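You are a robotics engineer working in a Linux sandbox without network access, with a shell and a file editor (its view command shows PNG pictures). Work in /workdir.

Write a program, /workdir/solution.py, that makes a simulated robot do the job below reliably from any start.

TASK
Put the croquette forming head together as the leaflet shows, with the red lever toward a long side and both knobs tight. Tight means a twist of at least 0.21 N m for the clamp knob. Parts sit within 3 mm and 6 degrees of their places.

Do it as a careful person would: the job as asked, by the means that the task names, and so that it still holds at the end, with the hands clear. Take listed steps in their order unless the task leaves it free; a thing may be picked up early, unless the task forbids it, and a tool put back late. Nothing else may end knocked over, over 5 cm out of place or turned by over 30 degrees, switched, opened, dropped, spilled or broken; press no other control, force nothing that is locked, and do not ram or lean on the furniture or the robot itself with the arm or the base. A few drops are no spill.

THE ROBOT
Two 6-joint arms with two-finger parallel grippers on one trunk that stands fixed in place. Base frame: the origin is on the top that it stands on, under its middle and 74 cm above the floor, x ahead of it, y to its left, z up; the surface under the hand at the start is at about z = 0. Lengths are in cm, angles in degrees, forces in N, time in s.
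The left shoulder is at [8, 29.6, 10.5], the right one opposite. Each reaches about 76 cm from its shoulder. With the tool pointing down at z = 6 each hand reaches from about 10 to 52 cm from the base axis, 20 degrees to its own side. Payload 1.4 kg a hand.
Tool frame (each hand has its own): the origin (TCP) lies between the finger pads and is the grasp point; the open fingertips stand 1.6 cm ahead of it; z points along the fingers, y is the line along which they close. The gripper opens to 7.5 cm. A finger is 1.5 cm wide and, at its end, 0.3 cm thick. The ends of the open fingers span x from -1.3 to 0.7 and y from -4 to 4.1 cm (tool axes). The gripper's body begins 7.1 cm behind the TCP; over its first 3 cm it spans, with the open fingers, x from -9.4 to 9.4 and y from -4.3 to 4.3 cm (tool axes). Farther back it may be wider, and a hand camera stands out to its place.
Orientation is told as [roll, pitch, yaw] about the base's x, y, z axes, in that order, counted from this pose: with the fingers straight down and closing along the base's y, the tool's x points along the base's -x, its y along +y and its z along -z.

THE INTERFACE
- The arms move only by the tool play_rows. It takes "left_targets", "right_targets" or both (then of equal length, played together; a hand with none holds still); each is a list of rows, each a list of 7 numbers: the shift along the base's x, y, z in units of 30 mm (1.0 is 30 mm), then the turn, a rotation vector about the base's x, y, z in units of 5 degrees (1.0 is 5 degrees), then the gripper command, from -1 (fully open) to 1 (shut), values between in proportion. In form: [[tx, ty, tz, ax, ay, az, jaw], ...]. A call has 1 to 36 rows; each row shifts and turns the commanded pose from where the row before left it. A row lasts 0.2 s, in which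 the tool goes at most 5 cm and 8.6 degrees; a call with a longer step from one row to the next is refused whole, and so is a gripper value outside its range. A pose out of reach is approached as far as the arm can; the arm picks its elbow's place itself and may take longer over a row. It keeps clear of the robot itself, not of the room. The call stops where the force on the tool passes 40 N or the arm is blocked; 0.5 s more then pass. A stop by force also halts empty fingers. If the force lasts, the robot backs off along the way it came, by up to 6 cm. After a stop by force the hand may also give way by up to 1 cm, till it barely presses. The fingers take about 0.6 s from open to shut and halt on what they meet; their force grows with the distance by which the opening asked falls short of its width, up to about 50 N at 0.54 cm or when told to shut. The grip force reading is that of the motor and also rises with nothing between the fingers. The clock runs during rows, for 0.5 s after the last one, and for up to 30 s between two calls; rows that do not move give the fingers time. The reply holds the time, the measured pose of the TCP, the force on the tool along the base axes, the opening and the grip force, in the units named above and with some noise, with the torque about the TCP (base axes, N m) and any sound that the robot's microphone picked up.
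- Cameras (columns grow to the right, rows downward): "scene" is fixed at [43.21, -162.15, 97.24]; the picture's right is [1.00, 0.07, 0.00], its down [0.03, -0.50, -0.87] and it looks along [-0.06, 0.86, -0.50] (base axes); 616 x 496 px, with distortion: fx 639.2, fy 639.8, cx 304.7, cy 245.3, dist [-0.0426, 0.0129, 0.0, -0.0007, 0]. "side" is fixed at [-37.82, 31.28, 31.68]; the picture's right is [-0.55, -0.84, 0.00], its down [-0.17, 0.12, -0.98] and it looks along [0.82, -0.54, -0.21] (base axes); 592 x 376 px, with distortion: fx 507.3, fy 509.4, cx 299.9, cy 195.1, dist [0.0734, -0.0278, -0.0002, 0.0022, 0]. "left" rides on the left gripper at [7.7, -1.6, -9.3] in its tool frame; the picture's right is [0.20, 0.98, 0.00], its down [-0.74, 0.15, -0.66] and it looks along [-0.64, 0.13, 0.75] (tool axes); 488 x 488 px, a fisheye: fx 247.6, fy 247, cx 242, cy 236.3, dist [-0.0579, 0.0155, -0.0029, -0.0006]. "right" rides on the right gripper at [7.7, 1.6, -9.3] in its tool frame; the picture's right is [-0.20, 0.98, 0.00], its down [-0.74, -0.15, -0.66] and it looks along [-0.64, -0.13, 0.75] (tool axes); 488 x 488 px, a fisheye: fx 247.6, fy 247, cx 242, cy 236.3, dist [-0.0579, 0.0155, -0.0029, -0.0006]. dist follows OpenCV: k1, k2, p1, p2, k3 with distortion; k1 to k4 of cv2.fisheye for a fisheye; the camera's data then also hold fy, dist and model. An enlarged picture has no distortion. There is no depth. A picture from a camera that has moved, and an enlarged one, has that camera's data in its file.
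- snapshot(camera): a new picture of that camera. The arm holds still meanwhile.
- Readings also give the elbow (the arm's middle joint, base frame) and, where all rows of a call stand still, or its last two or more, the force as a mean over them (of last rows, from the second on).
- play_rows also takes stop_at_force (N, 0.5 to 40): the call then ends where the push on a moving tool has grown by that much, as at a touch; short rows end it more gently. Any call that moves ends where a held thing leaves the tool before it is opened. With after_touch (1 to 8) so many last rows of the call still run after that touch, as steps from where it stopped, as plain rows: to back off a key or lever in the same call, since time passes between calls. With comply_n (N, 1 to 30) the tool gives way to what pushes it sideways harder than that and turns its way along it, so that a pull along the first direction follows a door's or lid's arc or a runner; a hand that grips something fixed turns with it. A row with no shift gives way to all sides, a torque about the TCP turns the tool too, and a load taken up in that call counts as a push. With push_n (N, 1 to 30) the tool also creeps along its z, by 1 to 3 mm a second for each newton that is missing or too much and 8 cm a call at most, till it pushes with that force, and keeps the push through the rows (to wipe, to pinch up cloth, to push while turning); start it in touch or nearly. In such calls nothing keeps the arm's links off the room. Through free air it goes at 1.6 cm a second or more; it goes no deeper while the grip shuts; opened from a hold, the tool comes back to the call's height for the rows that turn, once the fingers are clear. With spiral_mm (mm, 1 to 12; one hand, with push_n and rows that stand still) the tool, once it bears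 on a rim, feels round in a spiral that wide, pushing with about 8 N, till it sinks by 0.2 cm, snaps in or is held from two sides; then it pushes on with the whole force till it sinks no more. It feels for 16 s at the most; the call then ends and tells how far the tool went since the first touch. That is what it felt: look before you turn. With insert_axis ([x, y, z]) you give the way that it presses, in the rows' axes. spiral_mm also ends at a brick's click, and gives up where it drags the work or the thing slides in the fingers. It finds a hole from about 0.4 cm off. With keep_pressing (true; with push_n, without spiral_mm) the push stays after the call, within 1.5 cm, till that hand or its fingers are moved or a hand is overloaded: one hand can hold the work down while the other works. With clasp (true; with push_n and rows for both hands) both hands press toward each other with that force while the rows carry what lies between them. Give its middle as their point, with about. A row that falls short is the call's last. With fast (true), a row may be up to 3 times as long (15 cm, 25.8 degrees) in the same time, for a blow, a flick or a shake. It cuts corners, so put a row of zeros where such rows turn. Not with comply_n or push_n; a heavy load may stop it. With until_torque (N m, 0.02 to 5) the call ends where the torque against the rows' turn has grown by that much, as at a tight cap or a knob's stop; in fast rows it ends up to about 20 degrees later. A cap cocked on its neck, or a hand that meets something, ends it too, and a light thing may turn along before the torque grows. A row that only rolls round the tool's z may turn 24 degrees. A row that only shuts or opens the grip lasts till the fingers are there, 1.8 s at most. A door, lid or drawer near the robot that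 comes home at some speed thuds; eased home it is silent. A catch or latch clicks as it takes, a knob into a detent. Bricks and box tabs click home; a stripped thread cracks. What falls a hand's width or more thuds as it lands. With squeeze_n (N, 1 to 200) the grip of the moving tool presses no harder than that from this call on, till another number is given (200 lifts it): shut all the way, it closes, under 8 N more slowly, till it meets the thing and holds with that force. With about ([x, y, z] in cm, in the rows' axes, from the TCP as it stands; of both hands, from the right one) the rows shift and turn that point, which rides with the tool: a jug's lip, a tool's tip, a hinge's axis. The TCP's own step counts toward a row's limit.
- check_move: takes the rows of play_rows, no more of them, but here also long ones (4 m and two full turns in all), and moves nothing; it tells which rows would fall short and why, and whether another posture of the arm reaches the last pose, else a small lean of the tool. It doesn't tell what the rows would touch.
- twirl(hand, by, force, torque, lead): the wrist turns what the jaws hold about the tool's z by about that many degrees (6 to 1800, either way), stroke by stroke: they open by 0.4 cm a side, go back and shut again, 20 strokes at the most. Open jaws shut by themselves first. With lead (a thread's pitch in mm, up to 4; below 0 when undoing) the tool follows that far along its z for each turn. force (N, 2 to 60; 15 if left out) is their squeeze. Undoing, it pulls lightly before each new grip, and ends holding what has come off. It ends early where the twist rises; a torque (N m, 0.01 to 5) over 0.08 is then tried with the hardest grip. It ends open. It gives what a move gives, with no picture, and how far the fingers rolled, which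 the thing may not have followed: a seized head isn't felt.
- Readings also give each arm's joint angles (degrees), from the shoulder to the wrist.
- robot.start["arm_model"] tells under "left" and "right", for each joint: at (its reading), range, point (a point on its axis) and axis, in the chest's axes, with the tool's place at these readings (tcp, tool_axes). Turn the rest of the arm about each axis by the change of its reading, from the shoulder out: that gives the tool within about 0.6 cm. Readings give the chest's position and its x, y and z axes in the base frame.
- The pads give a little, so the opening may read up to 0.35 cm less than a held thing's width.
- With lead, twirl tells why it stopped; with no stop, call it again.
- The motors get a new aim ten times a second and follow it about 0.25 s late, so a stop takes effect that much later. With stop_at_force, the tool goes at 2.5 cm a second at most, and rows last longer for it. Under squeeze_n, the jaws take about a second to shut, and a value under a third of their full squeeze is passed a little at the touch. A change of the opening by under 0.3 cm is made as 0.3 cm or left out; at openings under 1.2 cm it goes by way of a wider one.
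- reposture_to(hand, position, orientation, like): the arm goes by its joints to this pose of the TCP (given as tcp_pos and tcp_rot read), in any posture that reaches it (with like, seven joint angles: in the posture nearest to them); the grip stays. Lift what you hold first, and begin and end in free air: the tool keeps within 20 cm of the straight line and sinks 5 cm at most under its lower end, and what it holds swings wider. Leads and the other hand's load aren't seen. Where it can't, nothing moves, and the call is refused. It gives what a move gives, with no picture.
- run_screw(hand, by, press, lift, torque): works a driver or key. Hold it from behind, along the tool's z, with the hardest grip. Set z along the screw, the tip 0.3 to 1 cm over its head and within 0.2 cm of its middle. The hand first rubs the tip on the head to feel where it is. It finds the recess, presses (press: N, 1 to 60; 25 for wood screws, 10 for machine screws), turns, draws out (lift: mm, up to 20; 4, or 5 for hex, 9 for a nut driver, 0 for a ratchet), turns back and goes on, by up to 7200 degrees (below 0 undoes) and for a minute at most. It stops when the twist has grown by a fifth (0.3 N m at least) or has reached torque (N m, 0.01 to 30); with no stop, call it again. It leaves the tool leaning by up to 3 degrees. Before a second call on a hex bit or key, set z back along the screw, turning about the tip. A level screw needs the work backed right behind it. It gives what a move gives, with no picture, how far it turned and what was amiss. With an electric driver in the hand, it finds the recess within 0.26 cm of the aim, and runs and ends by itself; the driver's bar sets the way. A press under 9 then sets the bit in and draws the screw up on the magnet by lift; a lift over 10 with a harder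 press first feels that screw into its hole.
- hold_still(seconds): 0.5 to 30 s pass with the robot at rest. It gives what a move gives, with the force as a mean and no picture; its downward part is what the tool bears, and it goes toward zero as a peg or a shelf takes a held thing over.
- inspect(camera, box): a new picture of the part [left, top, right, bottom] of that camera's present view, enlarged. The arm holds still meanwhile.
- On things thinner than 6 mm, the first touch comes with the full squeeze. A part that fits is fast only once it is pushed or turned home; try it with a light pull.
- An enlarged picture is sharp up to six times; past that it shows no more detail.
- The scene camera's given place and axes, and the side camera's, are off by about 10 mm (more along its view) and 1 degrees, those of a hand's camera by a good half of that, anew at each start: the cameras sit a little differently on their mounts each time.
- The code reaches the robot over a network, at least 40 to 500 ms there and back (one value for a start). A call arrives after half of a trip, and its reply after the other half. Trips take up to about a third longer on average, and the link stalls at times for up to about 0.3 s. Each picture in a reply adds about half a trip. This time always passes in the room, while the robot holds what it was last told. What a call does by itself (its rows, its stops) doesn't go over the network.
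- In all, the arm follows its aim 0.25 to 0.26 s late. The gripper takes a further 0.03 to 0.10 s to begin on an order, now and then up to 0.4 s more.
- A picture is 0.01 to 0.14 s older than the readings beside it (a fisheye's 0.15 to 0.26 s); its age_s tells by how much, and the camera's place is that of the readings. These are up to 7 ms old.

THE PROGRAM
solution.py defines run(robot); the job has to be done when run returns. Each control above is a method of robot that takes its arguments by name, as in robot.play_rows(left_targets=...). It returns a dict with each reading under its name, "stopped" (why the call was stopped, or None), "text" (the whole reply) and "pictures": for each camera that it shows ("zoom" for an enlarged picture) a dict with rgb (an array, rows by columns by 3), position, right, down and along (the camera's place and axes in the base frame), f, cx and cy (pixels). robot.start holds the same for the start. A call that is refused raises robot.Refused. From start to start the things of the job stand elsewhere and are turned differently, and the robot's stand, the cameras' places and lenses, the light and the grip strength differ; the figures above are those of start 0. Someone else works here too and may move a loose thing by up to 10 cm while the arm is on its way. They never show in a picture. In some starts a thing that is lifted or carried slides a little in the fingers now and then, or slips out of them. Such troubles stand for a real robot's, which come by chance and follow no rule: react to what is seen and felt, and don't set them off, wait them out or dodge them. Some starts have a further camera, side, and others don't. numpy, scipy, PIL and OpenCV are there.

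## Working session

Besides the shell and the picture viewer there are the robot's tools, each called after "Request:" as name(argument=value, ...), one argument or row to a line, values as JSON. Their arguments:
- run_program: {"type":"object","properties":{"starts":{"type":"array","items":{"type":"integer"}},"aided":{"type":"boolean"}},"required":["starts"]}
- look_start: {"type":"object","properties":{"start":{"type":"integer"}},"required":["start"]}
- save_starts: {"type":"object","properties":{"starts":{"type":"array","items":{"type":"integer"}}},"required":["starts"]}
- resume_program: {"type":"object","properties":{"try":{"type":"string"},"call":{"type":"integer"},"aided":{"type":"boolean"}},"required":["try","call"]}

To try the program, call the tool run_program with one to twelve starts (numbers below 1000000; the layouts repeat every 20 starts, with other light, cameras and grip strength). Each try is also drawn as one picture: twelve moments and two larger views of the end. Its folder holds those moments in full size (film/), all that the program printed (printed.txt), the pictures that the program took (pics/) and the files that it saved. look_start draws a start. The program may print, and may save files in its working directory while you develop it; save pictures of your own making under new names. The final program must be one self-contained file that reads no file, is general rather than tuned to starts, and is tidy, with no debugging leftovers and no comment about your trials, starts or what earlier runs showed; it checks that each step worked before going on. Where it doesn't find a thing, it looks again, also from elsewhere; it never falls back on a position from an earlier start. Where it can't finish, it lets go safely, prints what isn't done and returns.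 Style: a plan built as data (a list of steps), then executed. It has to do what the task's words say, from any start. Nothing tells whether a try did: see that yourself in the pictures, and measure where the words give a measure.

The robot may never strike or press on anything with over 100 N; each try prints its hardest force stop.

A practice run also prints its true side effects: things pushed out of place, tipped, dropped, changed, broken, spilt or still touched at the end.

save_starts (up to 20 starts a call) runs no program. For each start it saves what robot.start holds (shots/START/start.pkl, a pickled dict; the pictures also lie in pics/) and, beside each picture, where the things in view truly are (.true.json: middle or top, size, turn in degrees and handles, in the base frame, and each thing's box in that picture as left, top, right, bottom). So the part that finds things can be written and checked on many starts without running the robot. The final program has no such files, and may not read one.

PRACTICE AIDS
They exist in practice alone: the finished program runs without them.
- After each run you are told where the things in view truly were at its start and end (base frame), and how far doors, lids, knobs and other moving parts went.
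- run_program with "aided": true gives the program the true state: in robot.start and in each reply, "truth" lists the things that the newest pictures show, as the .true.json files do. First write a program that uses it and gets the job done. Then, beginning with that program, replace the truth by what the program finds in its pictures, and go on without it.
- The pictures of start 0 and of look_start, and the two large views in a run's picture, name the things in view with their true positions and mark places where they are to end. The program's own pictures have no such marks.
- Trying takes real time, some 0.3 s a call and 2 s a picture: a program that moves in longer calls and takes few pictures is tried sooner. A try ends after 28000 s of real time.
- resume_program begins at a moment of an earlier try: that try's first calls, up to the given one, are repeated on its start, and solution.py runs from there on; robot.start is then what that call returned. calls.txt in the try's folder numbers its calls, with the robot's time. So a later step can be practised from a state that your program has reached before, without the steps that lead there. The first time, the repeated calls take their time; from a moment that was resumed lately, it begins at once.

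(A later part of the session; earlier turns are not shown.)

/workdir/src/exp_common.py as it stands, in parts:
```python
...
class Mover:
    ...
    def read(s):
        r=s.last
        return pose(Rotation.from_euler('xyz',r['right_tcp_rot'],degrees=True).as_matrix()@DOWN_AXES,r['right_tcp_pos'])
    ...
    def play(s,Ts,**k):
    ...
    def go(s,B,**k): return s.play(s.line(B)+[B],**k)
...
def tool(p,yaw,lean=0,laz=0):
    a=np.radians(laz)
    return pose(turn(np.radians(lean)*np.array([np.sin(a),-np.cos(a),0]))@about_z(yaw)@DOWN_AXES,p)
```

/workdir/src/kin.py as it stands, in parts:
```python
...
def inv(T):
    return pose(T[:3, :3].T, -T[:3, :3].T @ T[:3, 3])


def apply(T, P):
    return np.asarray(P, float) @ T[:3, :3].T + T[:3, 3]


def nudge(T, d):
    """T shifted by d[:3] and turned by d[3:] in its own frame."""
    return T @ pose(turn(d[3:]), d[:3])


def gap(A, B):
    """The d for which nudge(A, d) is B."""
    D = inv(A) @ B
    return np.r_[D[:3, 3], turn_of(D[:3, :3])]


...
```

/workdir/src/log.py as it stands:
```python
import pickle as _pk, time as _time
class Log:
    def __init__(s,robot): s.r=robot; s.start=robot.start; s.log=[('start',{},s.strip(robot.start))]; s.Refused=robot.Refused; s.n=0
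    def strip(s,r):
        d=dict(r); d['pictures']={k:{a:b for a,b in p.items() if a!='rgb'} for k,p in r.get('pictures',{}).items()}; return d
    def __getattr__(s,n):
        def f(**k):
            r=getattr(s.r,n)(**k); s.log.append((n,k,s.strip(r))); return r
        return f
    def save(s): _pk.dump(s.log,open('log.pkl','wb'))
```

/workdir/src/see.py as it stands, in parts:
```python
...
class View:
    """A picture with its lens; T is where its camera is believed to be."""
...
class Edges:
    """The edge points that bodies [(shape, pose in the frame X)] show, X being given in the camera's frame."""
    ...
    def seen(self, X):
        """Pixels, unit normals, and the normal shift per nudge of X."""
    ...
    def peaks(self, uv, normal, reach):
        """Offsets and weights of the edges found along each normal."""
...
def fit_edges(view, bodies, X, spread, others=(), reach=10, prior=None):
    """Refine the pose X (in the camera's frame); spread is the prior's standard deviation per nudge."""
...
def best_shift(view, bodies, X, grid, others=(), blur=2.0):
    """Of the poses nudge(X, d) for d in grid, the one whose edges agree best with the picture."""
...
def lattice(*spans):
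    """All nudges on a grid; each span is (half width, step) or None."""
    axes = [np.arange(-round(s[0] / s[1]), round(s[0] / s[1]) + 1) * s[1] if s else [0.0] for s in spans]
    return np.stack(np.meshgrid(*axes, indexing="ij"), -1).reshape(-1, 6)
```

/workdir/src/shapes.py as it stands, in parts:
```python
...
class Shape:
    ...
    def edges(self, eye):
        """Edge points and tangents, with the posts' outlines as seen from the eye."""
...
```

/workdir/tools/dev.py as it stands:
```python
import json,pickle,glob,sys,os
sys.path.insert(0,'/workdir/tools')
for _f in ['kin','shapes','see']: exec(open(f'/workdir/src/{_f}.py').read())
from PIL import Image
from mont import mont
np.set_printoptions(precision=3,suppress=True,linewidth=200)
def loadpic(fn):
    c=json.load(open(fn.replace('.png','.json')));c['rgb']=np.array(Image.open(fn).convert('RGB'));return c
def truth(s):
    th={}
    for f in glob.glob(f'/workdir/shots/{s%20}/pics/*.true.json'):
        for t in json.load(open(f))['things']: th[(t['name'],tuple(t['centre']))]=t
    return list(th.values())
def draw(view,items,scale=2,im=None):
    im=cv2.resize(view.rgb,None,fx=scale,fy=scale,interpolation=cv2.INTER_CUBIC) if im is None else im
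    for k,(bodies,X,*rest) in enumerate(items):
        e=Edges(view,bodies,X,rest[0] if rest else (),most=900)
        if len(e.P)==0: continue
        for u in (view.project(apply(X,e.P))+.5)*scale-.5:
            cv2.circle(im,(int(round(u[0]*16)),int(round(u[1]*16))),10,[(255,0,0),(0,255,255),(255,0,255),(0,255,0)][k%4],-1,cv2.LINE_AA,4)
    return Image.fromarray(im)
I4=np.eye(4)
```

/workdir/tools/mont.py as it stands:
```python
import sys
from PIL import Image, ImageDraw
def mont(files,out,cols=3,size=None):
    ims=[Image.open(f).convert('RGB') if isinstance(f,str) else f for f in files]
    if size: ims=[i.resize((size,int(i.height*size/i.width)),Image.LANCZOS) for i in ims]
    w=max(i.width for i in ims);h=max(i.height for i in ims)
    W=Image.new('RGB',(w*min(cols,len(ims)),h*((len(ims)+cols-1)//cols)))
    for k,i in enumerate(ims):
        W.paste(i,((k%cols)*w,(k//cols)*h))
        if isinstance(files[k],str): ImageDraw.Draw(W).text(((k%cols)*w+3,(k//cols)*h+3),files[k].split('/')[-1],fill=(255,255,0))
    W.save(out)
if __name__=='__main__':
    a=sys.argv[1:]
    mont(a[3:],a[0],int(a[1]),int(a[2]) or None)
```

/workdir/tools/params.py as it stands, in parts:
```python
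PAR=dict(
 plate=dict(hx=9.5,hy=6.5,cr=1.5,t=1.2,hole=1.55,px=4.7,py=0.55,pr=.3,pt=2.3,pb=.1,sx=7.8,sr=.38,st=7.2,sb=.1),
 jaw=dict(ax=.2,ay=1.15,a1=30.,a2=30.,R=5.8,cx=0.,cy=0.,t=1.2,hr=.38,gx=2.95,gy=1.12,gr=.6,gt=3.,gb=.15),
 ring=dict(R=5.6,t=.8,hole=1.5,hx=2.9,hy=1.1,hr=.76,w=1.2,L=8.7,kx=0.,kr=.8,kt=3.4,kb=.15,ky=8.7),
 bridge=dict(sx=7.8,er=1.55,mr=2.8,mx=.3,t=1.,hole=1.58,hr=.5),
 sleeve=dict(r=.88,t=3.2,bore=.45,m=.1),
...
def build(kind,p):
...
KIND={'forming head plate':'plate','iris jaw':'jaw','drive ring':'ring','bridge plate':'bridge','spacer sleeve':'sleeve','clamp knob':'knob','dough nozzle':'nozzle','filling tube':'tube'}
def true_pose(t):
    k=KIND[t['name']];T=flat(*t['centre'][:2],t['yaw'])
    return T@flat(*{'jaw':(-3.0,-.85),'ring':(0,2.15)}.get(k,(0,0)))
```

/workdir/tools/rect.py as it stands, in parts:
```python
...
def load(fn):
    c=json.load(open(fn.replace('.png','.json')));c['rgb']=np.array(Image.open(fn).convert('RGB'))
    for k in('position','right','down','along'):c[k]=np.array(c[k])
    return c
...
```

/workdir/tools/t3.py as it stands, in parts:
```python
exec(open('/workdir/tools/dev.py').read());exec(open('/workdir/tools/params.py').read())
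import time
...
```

View /workdir/pics/a.png

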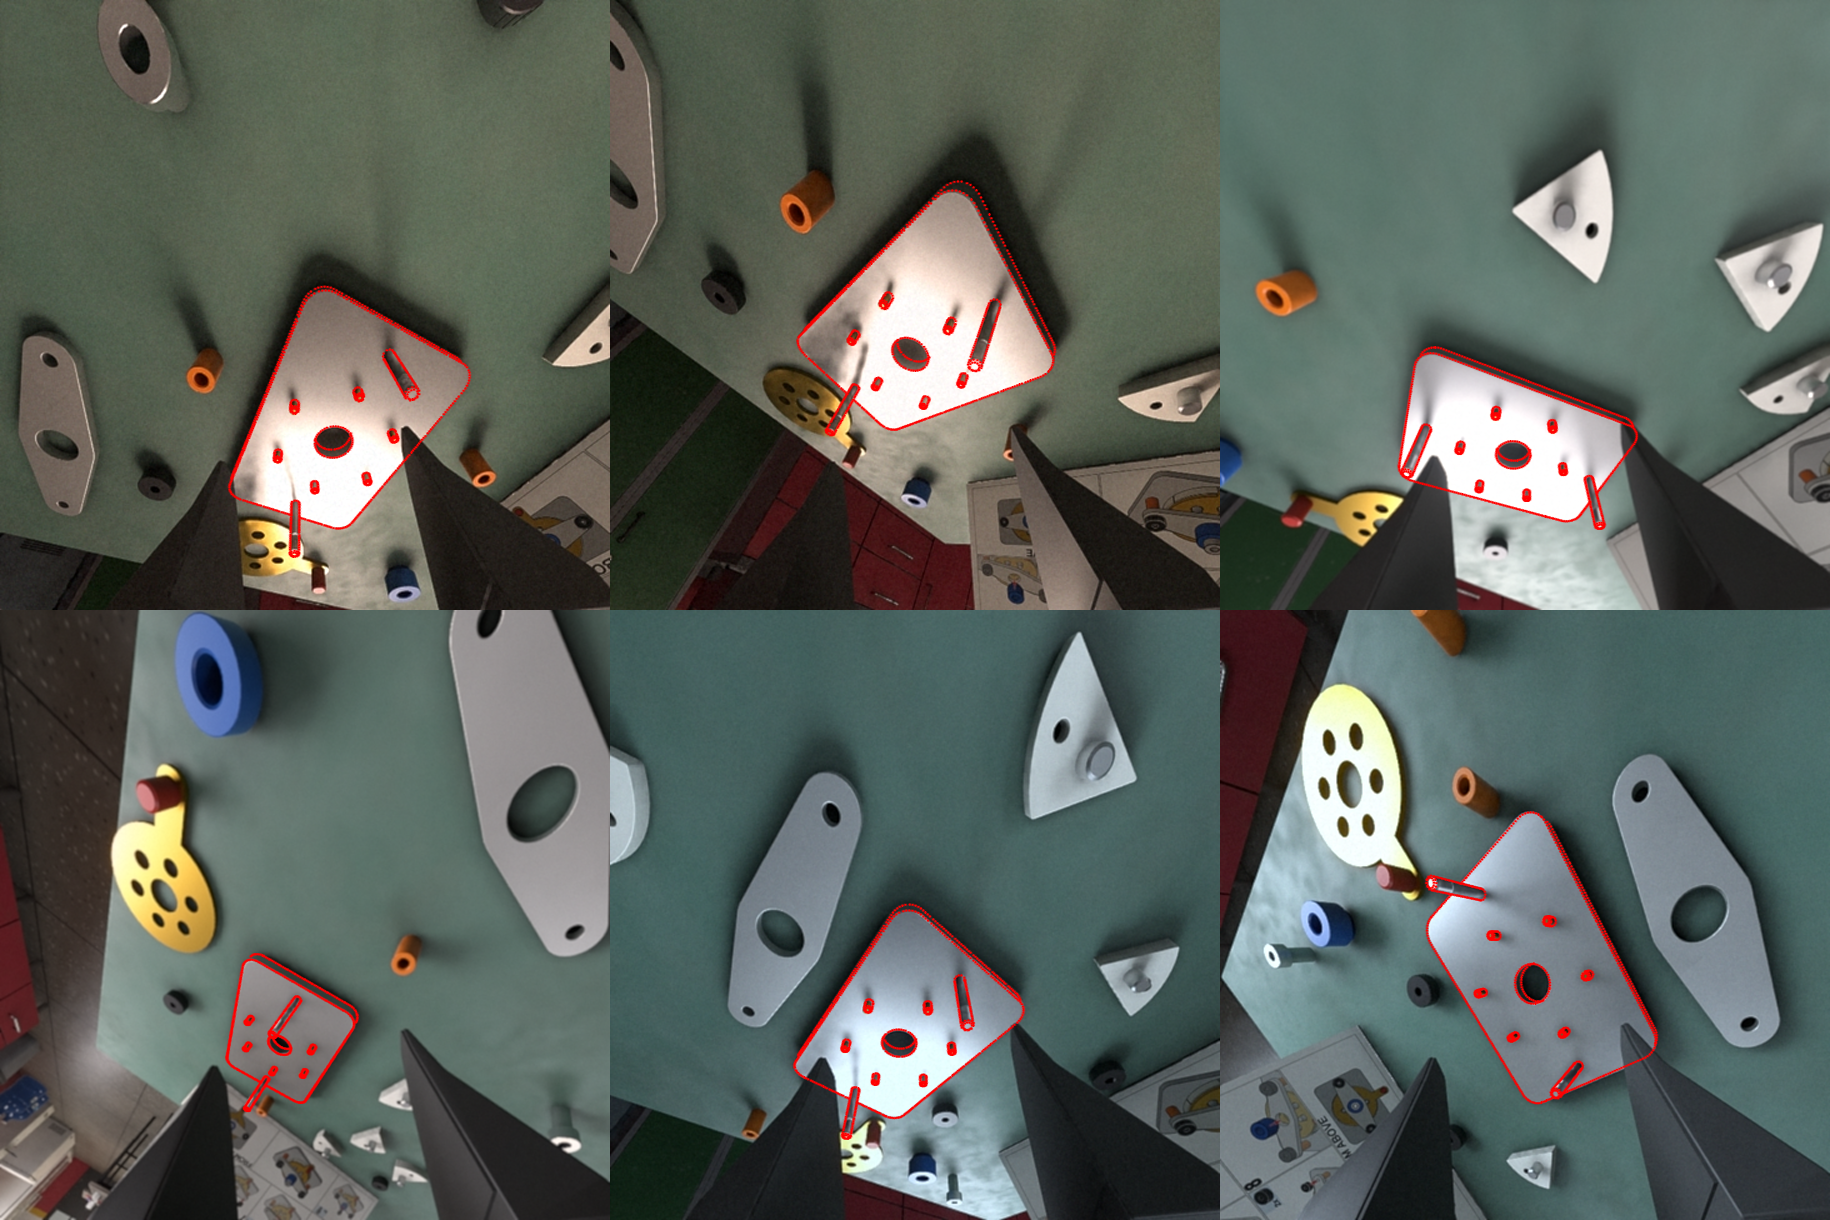

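```bash
cd /workdir; cat > src/exp2.py <<'E'
def run(robot):
    R=Log(robot);M=Mover(R);ch=M.ch
    def zoom(P,half):
        p=robot.start['pictures']['scene'];d=np.array(P)-p['position'];z=d@p['along']
        u,v=p['cx']+p['f']*(d@p['right'])/z,p['cy']+p['f']*(d@p['down'])/z;h=max(40,p['f']*half/z)
        try: R.inspect(camera='scene',box=[int(max(0,u-h*1.2)),int(max(0,v-h)),int(min(615,u+h*1.2)),int(min(495,v+h))])
        except robot.Refused as e: pass
    M.go(tool([30,-52,12],-40))
    for t in robot.start['truth']:
        if 'leaflet' not in t['name']: zoom(t['centre'],max(t['size'])/2+1.5)
    M.go(tool([36,-28,12],0))
    for yaw in(0,-90,90):
        M.go(tool([36,-28,12],yaw));zoom([36,-28,21],14);zoom([36,-28,15],6)
    M.go(tool([36,-28,12],0))
    for j in(-1,-.2,.5,1):
        M.jaw=j;M.play([M.cmd]*5)
        R.inspect(camera='right',box=[124,140,364,380]);zoom([36,-28,15],6)
    R.save()
E
cat src/kin.py src/log.py src/exp_common.py src/exp2.py > solution.py
```

```text
(no output)
```

Request:
run_program(
  starts=[8,10,5],
  aided=true,
)

```text
start 8: the program ran to its end; ended at 28 s after 39 calls; force stops 0; side effects: none; picture: runs/006_start8/film.png
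truly, at the start (base frame, cm): forming head plate middle [50.6, -18.7, 3.6], turned -42.0 degrees; iris jaw middle [17.2, -24.8, 1.5], turned 140.0 degrees; iris jaw middle [34.8, -9.6, 1.5], turned 39.0 degrees; iris jaw middle [25.0, -15.6, 1.5], turned -21.0 degrees; iris jaw middle [29.5, 13.4, 1.5], turned 167.0 degrees; iris jaw middle [44.5, -0.1, 1.5], turned 165.0 degrees; iris jaw middle [35.8, 4.0, 1.5], turned 114.0 degrees; drive ring middle [62.6, -31.8, 1.7], turned 141.0 degrees; bridge plate middle [39.9, -29.1, 0.5], turned -40.0 degrees; dough nozzle middle [51.1, -41.0, 1.7], turned 78.0 degrees; filling tube middle [20.7, -6.3, 2.2], turned 62.0 degrees; spacer sleeve middle [38.3, -47.2, 1.6], turned -98.0 degrees; spacer sleeve middle [51.2, -48.6, 1.6], turned -25.0 degrees; clamp knob middle [38.4, -39.1, 0.9], turned -1.0 degrees; clamp knob middle [74.1, -19.7, 0.9], turned 152.0 degrees; forming head leaflet middle [58.6, 10.2, 13.3], turned -44.0 degrees
truly, at the end (base frame, cm): forming head plate middle [50.6, -18.7, 3.6], turned -42.0 degrees; iris jaw middle [17.2, -24.8, 1.5], turned 140.0 degrees; iris jaw middle [34.8, -9.6, 1.5], turned 39.0 degrees; iris jaw middle [25.0, -15.6, 1.5], turned -21.0 degrees; iris jaw middle [29.5, 13.4, 1.5], turned 167.0 degrees; iris jaw middle [44.5, -0.1, 1.5], turned 165.0 degrees; iris jaw middle [35.8, 4.0, 1.5], turned 114.0 degrees; drive ring middle [62.6, -31.8, 1.7], turned 141.0 degrees; bridge plate middle [39.9, -29.1, 0.5], turned -40.0 degrees; dough nozzle middle [51.1, -41.0, 1.7], turned 78.0 degrees; filling tube middle [20.7, -6.3, 2.2], turned 62.0 degrees; spacer sleeve middle [38.3, -47.2, 1.6], turned -98.0 degrees; spacer sleeve middle [51.2, -48.6, 1.6], turned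 -25.0 degrees; clamp knob middle [38.4, -39.1, 0.9], turned -1.0 degrees; clamp knob middle [74.1, -19.7, 0.9], turned 152.0 degrees; forming head leaflet middle [58.6, 10.2, 13.3], turned -44.0 degrees

start 10: the program ran to its end; ended at 37 s after 39 calls; force stops 0; side effects: none; picture: runs/006_start10/film.png
truly, at the start (base frame, cm): forming head plate middle [39.2, -14.3, 3.6], turned -43.0 degrees; iris jaw middle [12.9, -13.9, 1.5], turned -173.0 degrees; iris jaw middle [19.8, 17.9, 1.5], turned 43.0 degrees; iris jaw middle [16.2, -4.8, 1.5], turned -137.0 degrees; iris jaw middle [26.8, -4.1, 1.5], turned 29.0 degrees; iris jaw middle [42.3, 4.0, 1.5], turned -37.0 degrees; iris jaw middle [29.9, 6.4, 1.5], turned 161.0 degrees; drive ring middle [60.8, -19.9, 1.7], turned 145.0 degrees; bridge plate middle [31.8, -26.4, 0.5], turned -42.0 degrees; dough nozzle middle [47.3, -28.7, 1.7], turned -104.0 degrees; filling tube middle [47.7, -5.0, 2.2], turned 50.0 degrees; spacer sleeve middle [55.6, -32.5, 1.6], turned -150.0 degrees; spacer sleeve middle [27.1, -43.1, 1.6], turned 157.0 degrees; clamp knob middle [54.4, -8.3, 0.9], turned -73.0 degrees; clamp knob middle [33.6, 14.6, 0.9], turned -49.0 degrees; forming head leaflet middle [54.5, 15.8, 13.3], turned -45.0 degrees
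truly, at the end (base frame, cm): forming head plate middle [39.2, -14.3, 3.6], turned -43.0 degrees; iris jaw middle [12.9, -13.9, 1.5], turned -173.0 degrees; iris jaw middle [19.8, 17.9, 1.5], turned 43.0 degrees; iris jaw middle [16.2, -4.8, 1.5], turned -137.0 degrees; iris jaw middle [26.8, -4.1, 1.5], turned 29.0 degrees; iris jaw middle [42.3, 4.0, 1.5], turned -37.0 degrees; iris jaw middle [29.9, 6.4, 1.5], turned 161.0 degrees; drive ring middle [60.8, -19.9, 1.7], turned 145.0 degrees; bridge plate middle [31.8, -26.4, 0.5], turned -42.0 degrees; dough nozzle middle [47.3, -28.7, 1.7], turned -104.0 degrees; filling tube middle [47.7, -5.0, 2.2], turned 50.0 degrees; spacer sleeve middle [55.6, -32.5, 1.6], turned -150.0 degrees; spacer sleeve middle [27.1, -43.1, 1.6], turned 157.0 degrees; clamp knob middle [54.4, -8.3, 0.9], turned -73.0 degrees; clamp knob middle [33.6, 14.6, 0.9], turned -49.0 degrees; forming head leaflet middle [54.5, 15.8, 13.3], turned -45.0 degrees

start 5: the program ran to its end; ended at 31 s after 39 calls; force stops 0; side effects: none; picture: runs/006_start5/film.png
truly, at the start (base frame, cm): forming head plate middle [36.1, -13.5, 3.6], turned -48.0 degrees; iris jaw middle [12.6, -15.3, 1.5], turned 110.0 degrees; iris jaw middle [33.5, 13.3, 1.5], turned -151.0 degrees; iris jaw middle [18.6, -2.1, 1.5], turned 46.0 degrees; iris jaw middle [25.9, 6.0, 1.5], turned 35.0 degrees; iris jaw middle [10.9, 12.6, 1.5], turned -18.0 degrees; iris jaw middle [50.3, -4.0, 1.5], turned -133.0 degrees; drive ring middle [51.0, -23.6, 1.7], turned 137.0 degrees; bridge plate middle [30.3, -38.6, 0.5], turned 147.0 degrees; dough nozzle middle [58.2, -13.4, 1.7], turned 174.0 degrees; filling tube middle [56.5, -6.8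, 2.2], turned 28.0 degrees; spacer sleeve middle [61.0, -25.8, 1.6], turned 93.0 degrees; spacer sleeve middle [20.7, -13.1, 1.6], turned -107.0 degrees; clamp knob middle [24.1, -17.3, 0.9], turned 156.0 degrees; clamp knob middle [44.0, 0.5, 0.9], turned 142.0 degrees; forming head leaflet middle [53.6, 16.9, 13.3], turned -45.0 degrees
truly, at the end (base frame, cm): forming head plate middle [36.1, -13.5, 3.6], turned -48.0 degrees; iris jaw middle [12.6, -15.3, 1.5], turned 110.0 degrees; iris jaw middle [33.5, 13.3, 1.5], turned -151.0 degrees; iris jaw middle [18.6, -2.1, 1.5], turned 46.0 degrees; iris jaw middle [25.9, 6.0, 1.5], turned 35.0 degrees; iris jaw middle [10.9, 12.6, 1.5], turned -18.0 degrees; iris jaw middle [50.3, -4.0, 1.5], turned -133.0 degrees; drive ring middle [51.0, -23.6, 1.7], turned 137.0 degrees; bridge plate middle [30.3, -38.6, 0.5], turned 147.0 degrees; dough nozzle middle [58.2, -13.4, 1.7], turned 174.0 degrees; filling tube middle [56.5, -6.8, 2.2], turned 28.0 degrees; spacer sleeve middle [61.0, -25.8, 1.6], turned 93.0 degrees; spacer sleeve middle [20.7, -13.1, 1.6], turned -107.0 degrees; clamp knob middle [24.1, -17.3, 0.9], turned 156.0 degrees; clamp knob middle [44.0, 0.5, 0.9], turned 142.0 degrees; forming head leaflet middle [53.6, 16.9, 13.3], turned -45.0 degrees
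```

```bash
cd /workdir; ls runs/006_start8/pics/*zoom.png | tail -14 | xargs -n1 basename | tr '\n' ' '; A=($(ls runs/006_start8/pics/*zoom.png | tail -14)); B=($(ls runs/006_start5/pics/*zoom.png | tail -14)); python3 tools/mont.py pics/a.png 4 460 ${A[0]} ${A[1]} ${A[2]} ${A[3]} ${A[4]} ${A[5]} ${B[4]} ${A[13]} ${A[6]} ${A[8]} ${A[10]} ${A[12]}
```

```text
020_zoom.png 021_zoom.png 023_zoom.png 024_zoom.png 027_zoom.png 028_zoom.png 032_zoom.png 033_zoom.png 035_zoom.png 036_zoom.png 038_zoom.png 039_zoom.png 042_zoom.png 043_zoom.png 
```

View /workdir/pics/a.png

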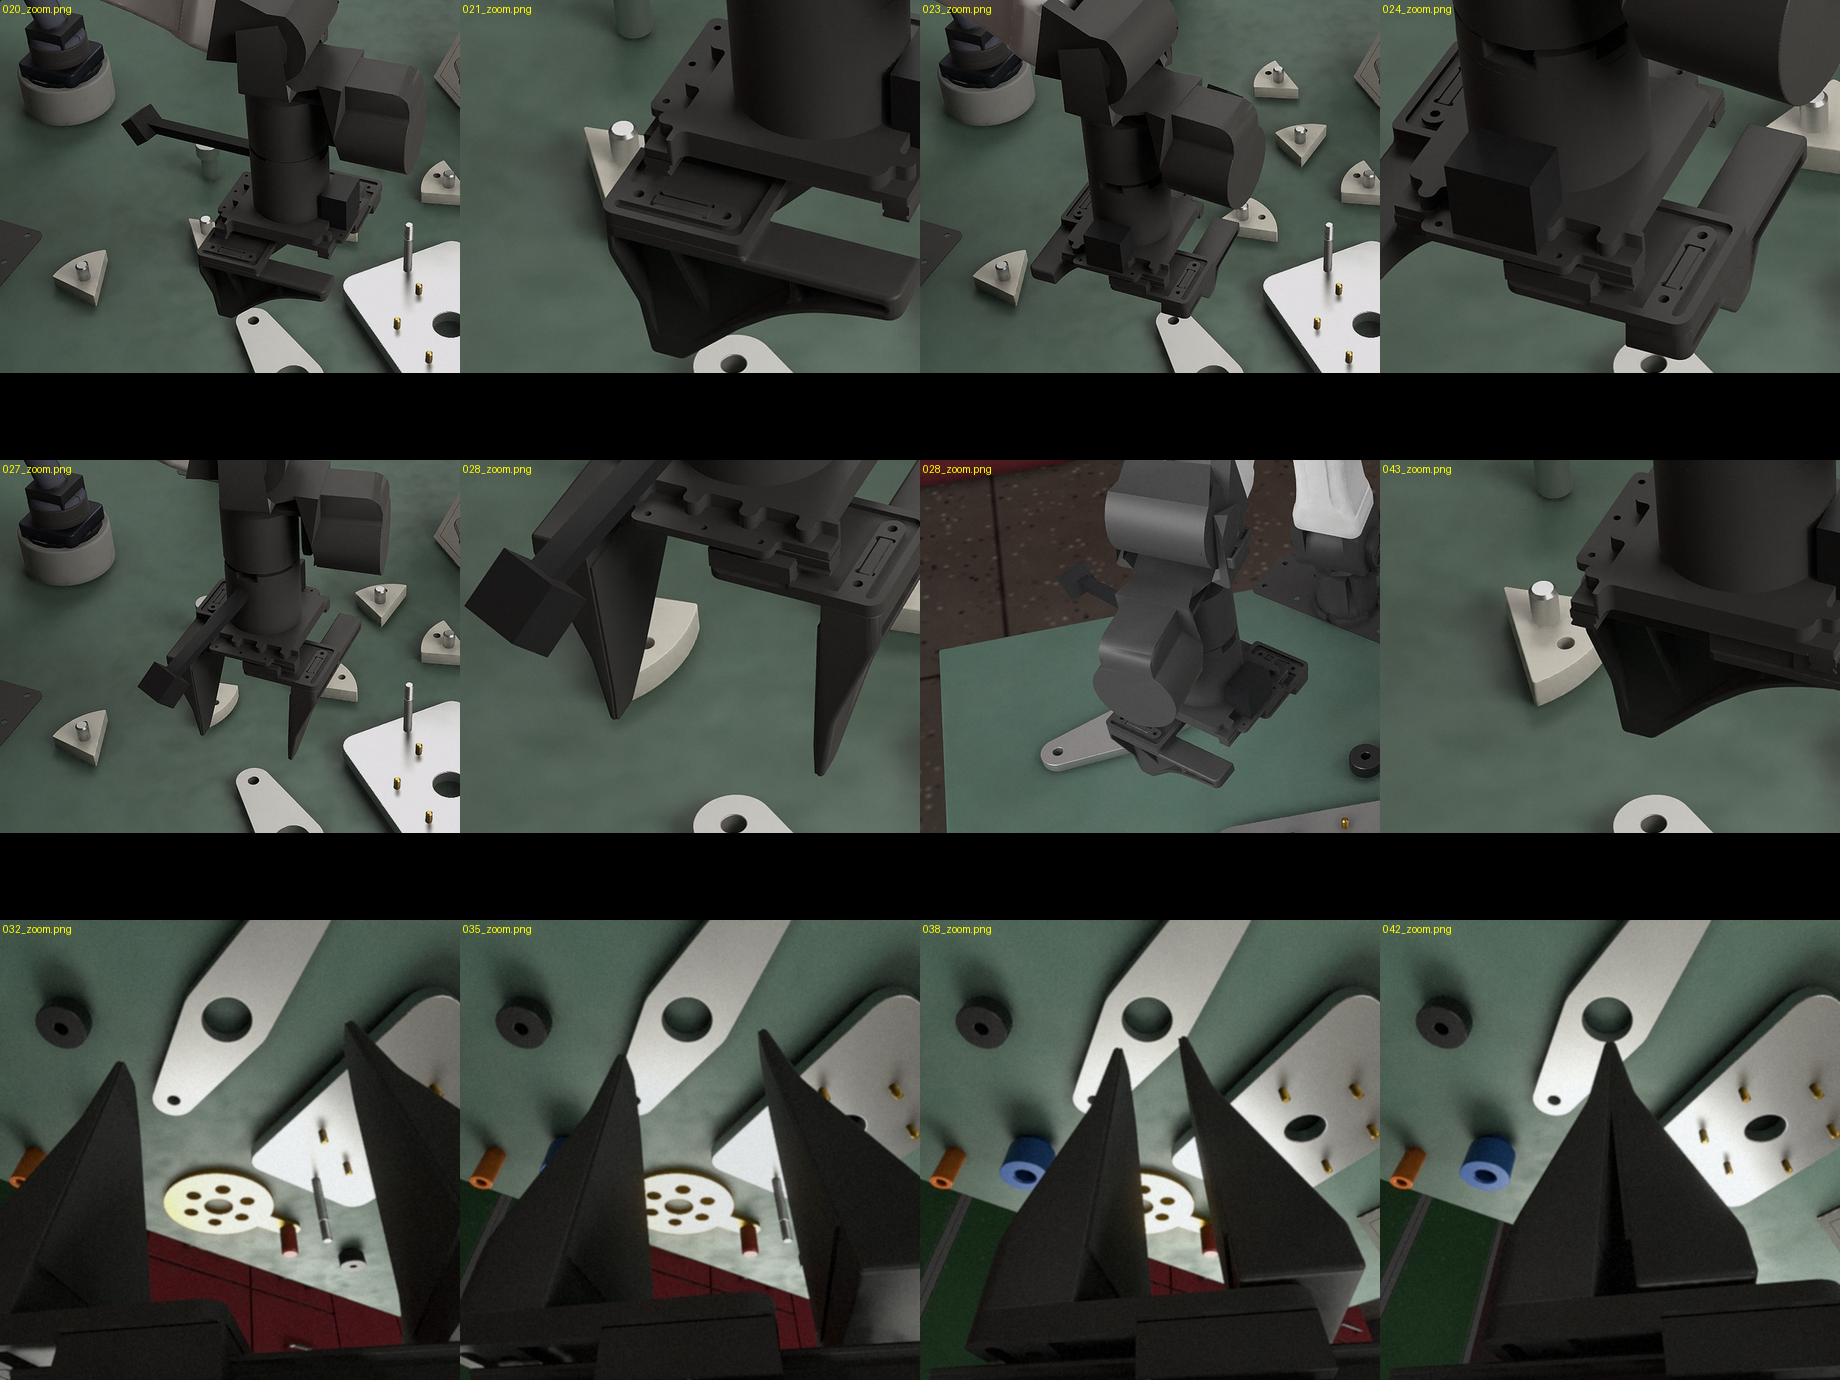

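```bash
cd /workdir; cat > tools/t4.py <<'E'
exec(open('/workdir/tools/dev.py').read());exec(open('/workdir/tools/params.py').read())
from scipy.spatial import cKDTree
from scipy.optimize import least_squares
SH={k:build(k,p) for k,p in PAR.items()}
obs=[]
for s in (8,10,5):
    L=pickle.load(open(f'/workdir/runs/006_start{s}/log.pkl','rb'))
    th=[t for t in L[0][2]['truth'] if 'leaflet' not in t['name']]
    fs=sorted(glob.glob(f'/workdir/runs/006_start{s}/pics/*zoom.png'))[:15]
    assert len(th)==15
    items=[]
    for t,f in zip(th,fs):
        v=View(loadpic(f));k=KIND[t['name']];W=true_pose(t)
        X,sc=best_shift(v,[(SH[k],I4)],inv(v.read)@W,lattice((4,.08),(4,.08),None,None,None,None),blur=5)
        F=fit_edges(v,[(SH[k],I4)],X,[1,1,.01,.0001,.0001,.03],reach=12)
        items.append([v,k,W,F.X,F.share,t])
    good=[i for i in items if i[4]>.3]
    # camera pose from the directions to the parts
    def res(d):
        C=nudge(good[0][0].read,d[:6]);r=[]
        for v,k,W,X,sh,t in good:
            c={'jaw':[3.,.85,1],'ring':[0,-2.15,.5]}.get(k,[0,0,1])
            a=apply(inv(C)@W,c);b=apply(X,c);r+=list((a[:2]/a[2]-b[:2]/b[2])*a[2])
        return np.array(r)
    sol=least_squares(res,np.zeros(6),loss='soft_l1',f_scale=.05);print(s,len(good),sol.x[:3],np.degrees(sol.x[3:]),np.abs(sol.fun).mean())
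    C=nudge(good[0][0].read,sol.x)
    for v,k,W,X,sh,t in good:
        v.T=C
        F=fit_edges(v,[(SH[k],I4)],inv(C)@W,[1,1,.001,.00001,.00001,.03],reach=12)
        if F.share>.3: obs.append([v,k,F.X,W])
FIX={'jaw':['cx','cy','ay_'],'ring':['kx','L'],'plate':[],'nozzle':['r2','z'],'bridge':[]}
for k in PAR:
    O=[o for o in obs if o[1]==k];p=dict(PAR[k]);names=[n for n in p if n not in FIX.get(k,[])]
    for it,width in enumerate([4,3,2,1.5,1.2,1,1,1]):
        S=build(k,p);Sp=[build(k,{**p,n:p[n]+(.01 if n[0]!='a' or n in('ax','ay') else .1)}) for n in names]
        N=len(names)+3*len(O);H=np.zeros((N,N));g=np.zeros(N);sh=[]
        for j,(v,_,X,W) in enumerate(O):
            e=Edges(v,[(S,I4)],X,most=1500);uv,nr,J=e.seen(X);off,st=e.peaks(uv,nr,int(2.5*width+2))
            w=st*np.exp(-.5*(off/width)**2);w/=w.sum(1,keepdims=True)+.15;wt=w.sum(1);sh.append(wt.mean())
            A=np.zeros((len(uv),N));eye=inv(X)[:3,3]
            for i,(n,S2) in enumerate(zip(names,Sp)):
                P2,T2=S2.edges(eye);_,ix=cKDTree(np.c_[P2,np.abs(T2)*.3]).query(np.c_[e.P,np.abs(e.T)*.3])
                D=P2[ix]-e.P;D-=T2[ix]*((D*T2[ix]).sum(1))[:,None]
                D[np.linalg.norm(D,axis=1)>.04]=0
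                A[:,i]=(J[:,:3]*D).sum(1)/(.01 if n[0]!='a' or n in('ax','ay') else .1)
            A[:,len(names)+3*j:len(names)+3*j+3]=J[:,[0,1,5]]
            H+=(A.T*wt)@A;g+=A.T@(w*off).sum(1)
            d=gap(X,inv(v.T)@W)[[0,1,5]];K=np.array([1/.3**2,1/.3**2,1/.005**2]);ii=len(names)+3*j+np.arange(3)
            H[ii,ii]+=K;g[ii]+=K*d
        H[np.arange(len(names)),np.arange(len(names))]+=np.array([100 if n[0]!='a' or n in('ax','ay') else 1 for n in names])
        d=np.linalg.solve(H,g)
        for i,n in enumerate(names):p[n]+=d[i]
        for j,o in enumerate(O):
            a=d[len(names)+3*j:][:3];o[2]=nudge(o[2],[a[0],a[1],0,0,0,a[2]])
    print(k,len(O),np.round(np.mean(sh),2),{n:round(float(x),3) for n,x in p.items()});PAR[k]=p
    if k in('jaw','ring'):print(np.mean([gap(inv(o[0].T)@o[3],o[2]) for o in O],0))
pickle.dump(PAR,open('/workdir/tools/par1.pkl','wb'))
ims=[]
for k in PAR:
    o=[o for o in obs if o[1]==k][-1];ims.append(draw(o[0],[([(build(k,PAR[k]),I4)],o[2])],1).crop((60,0,560,500)))
mont(ims,'/workdir/pics/a.png',4)
E
python3 tools/t4.py
```

```text
8 15 [0.653 0.104 0.547] [-0.212 -0.827  0.219] 0.0409587125360649
10 15 [-0.509  1.117 -1.701] [ 0.731 -0.425 -1.102] 0.04661583669279388
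5 15 [-0.133 -0.014  0.946] [ 0.13  -0.245  0.181] 0.039798113433128286
plate 3 0.78 {'hx': 9.521, 'hy': 6.49, 'cr': 1.633, 't': 1.171, 'hole': 1.548, 'px': 4.689, 'py': 0.575, 'pr': 0.286, 'pt': 2.305, 'pb': 0.095, 'sx': 7.859, 'sr': 0.37, 'st': 6.864, 'sb': 0.056}
jaw 18 0.78 {'ax': 0.153, 'ay': 1.159, 'a1': 29.72, 'a2': 30.318, 'R': 5.811, 'cx': 0.0, 'cy': 0.0, 't': 1.353, 'hr': 0.367, 'gx': 2.926, 'gy': 1.101, 'gr': 0.597, 'gt': 2.971, 'gb': 0.147}
[-0.03  -0.011  0.     0.    -0.     0.003]
ring 3 0.79 {'R': 5.591, 't': 0.582, 'hole': 1.492, 'hx': 2.894, 'hy': 1.113, 'hr': 0.752, 'w': 1.213, 'L': 8.7, 'kx': 0.0, 'kr': 0.896, 'kt': 3.396, 'kb': 0.196, 'ky': 8.604}
[-0.015  0.038 -0.    -0.     0.    -0.001]
bridge 3 0.83 {'sx': 7.808, 'er': 1.578, 'mr': 2.775, 'mx': 0.221, 't': 0.946, 'hole': 1.569, 'hr': 0.484}
sleeve 6 0.82 {'r': 0.897, 't': 3.108, 'bore': 0.437, 'm': 0.021}
knob 6 0.68 {'r': 1.467, 't': 1.569, 'bore': 0.444}
nozzle 3 0.77 {'r': 1.985, 'z': 1.0, 't': 3.47, 'bore': 0.85, 'm': 0.146, 'r2': 1.45}
tube 3 0.74 {'r': 1.184, 'z': 2.926, 't': 4.287, 'bore': 0.499, 'r2': 0.797}
```

View /workdir/pics/a.png

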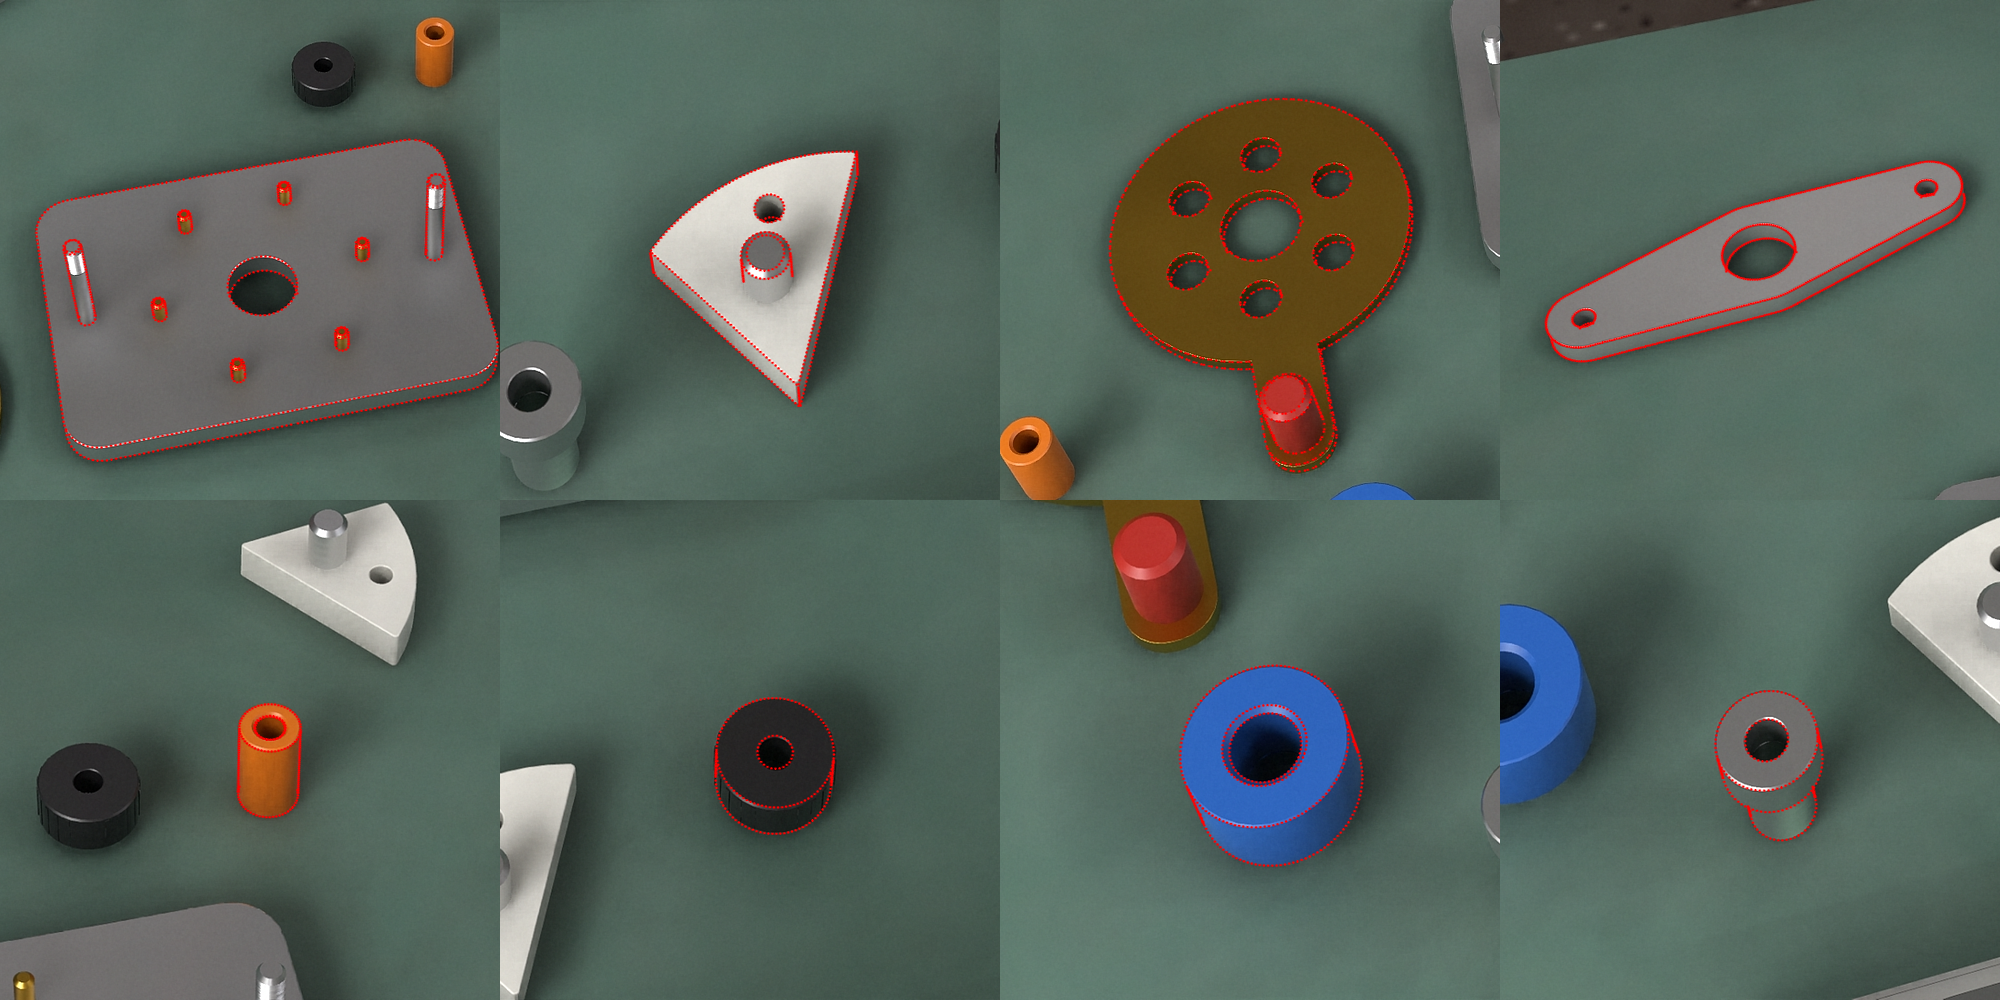

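```bash
cd /workdir; python3 - <<'E'
import pickle
for s in range(20):
    p=pickle.load(open(f'shots/{s}/start.pkl','rb'))['pictures']['side'];print(s,p['position'],p['f'],end=' | ')
E
cat > src/exp3.py <<'E'
def run(robot):
    R=Log(robot);M=Mover(R);ch=M.ch
    def zoom(P,half,cam='side',p=None):
        p=p or robot.start['pictures'][cam];d=np.array(P)-p['position'];z=d@p['along']
        u,v=p['cx']+p['f']*(d@p['right'])/z,p['cy']+p['f']*(d@p['down'])/z;h=max(31,p['f']*half/z)
        try: R.inspect(camera=cam,box=[int(max(0,u-h*1.5)),int(max(0,v-h)),int(u+h*1.5),int(v+h)])
        except robot.Refused as e: pass
    for t in robot.start['truth']:
        if 'leaflet' not in t['name'] and 'jaw' not in t['name']: zoom(t['centre'],max(t['size'])/3+1)
    M.go(tool([30,-22,12],0))
    for yaw in(-30,60):
        M.go(tool([30,-22,12],yaw));zoom([30,-22,20],12);zoom([30,-22,14],5)
    R.save()
E
cat src/kin.py src/log.py src/exp_common.py src/exp3.py > solution.py
```

```text
0 [-37.82  31.28  31.68] 507.3 | 1 [113.88 -12.73  50.06] 468.7 | 2 [-69.15  47.09  40.76] 507.3 | 3 [112.52 -32.93  41.42] 475.3 | 4 [  88.42 -128.98   63.01] 507.3 | 5 [-50.14  -4.27  37.43] 507.3 | 6 [123.81 -26.28  38.72] 503.1 | 7 [115.12 -54.77  52.32] 446.2 | 8 [  50.96 -147.06   47.73] 507.3 | 9 [-35.9   34.65  43.5 ] 507.3 | 10 [113.8  -37.96  30.94] 477.0 | 11 [-55.72  25.92  40.93] 448.9 | 12 [-60.67  -4.35  45.9 ] 507.3 | 13 [107.3  -41.53  41.92] 444.4 | 14 [  77.85 -130.29   41.28] 507.3 | 15 [-51.28  -6.64  49.63] 507.3 | 16 [110.28 -23.3   43.26] 456.0 | 17 [  53.57 -106.84   45.2 ] 501.4 | 18 [  31.43 -114.37   33.5 ] 507.3 | 19 [  38.43 -100.68   31.09] 507.3 | 
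```

Request:
run_program(
  starts=[0],
  aided=true,
)

```text
start 0: the program ran to its end; ended at 9 s after 16 calls; force stops 0; side effects: none; picture: runs/007_start0/film.png
truly, at the start (base frame, cm): forming head plate middle [46.4, -19.6, 3.6], turned -47.0 degrees; iris jaw middle [26.9, -16.0, 1.5], turned -10.0 degrees; iris jaw middle [22.2, 13.5, 1.5], turned -157.0 degrees; iris jaw middle [34.5, -26.8, 1.5], turned -51.0 degrees; iris jaw middle [19.4, -24.0, 1.5], turned -50.0 degrees; iris jaw middle [37.2, -5.9, 1.5], turned -114.0 degrees; iris jaw middle [17.6, 3.3, 1.5], turned 127.0 degrees; drive ring middle [55.5, -37.0, 1.7], turned 128.0 degrees; bridge plate middle [28.1, -36.5, 0.5], turned -54.0 degrees; dough nozzle middle [63.2, -17.0, 1.7], turned -35.0 degrees; filling tube middle [65.5, -22.4, 2.2], turned -57.0 degrees; spacer sleeve middle [50.6, -8.5, 1.6], turned -139.0 degrees; spacer sleeve middle [44.9, -33.3, 1.6], turned 29.0 degrees; clamp knob middle [38.4, 5.9, 0.9], turned 59.0 degrees; clamp knob middle [26.8, 1.6, 0.9], turned 175.0 degrees; forming head leaflet middle [56.6, 11.5, 13.3], turned -44.0 degrees
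truly, at the end (base frame, cm): forming head plate middle [46.4, -19.6, 3.6], turned -47.0 degrees; iris jaw middle [26.9, -16.0, 1.5], turned -10.0 degrees; iris jaw middle [22.2, 13.5, 1.5], turned -157.0 degrees; iris jaw middle [34.5, -26.8, 1.5], turned -51.0 degrees; iris jaw middle [19.4, -24.0, 1.5], turned -50.0 degrees; iris jaw middle [37.2, -5.9, 1.5], turned -114.0 degrees; iris jaw middle [17.6, 3.3, 1.5], turned 127.0 degrees; drive ring middle [55.5, -37.0, 1.7], turned 128.0 degrees; bridge plate middle [28.1, -36.5, 0.5], turned -54.0 degrees; dough nozzle middle [63.2, -17.0, 1.7], turned -35.0 degrees; filling tube middle [65.5, -22.4, 2.2], turned -57.0 degrees; spacer sleeve middle [50.6, -8.5, 1.6], turned -139.0 degrees; spacer sleeve middle [44.9, -33.3, 1.6], turned 29.0 degrees; clamp knob middle [38.4, 5.9, 0.9], turned 59.0 degrees; clamp knob middle [26.8, 1.6, 0.9], turned 175.0 degrees; forming head leaflet middle [56.6, 11.5, 13.3], turned -44.0 degrees
```

```bash
cd /workdir; A=($(ls runs/007_start0/pics/*zoom.png)); python3 tools/mont.py pics/a.png 3 0 ${A[0]} ${A[3]} ${A[4]} ${A[5]} ${A[7]} ${A[8]} ${A[9]} ${A[10]} ${A[11]} ${A[12]}
```

```text
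(no output)
```

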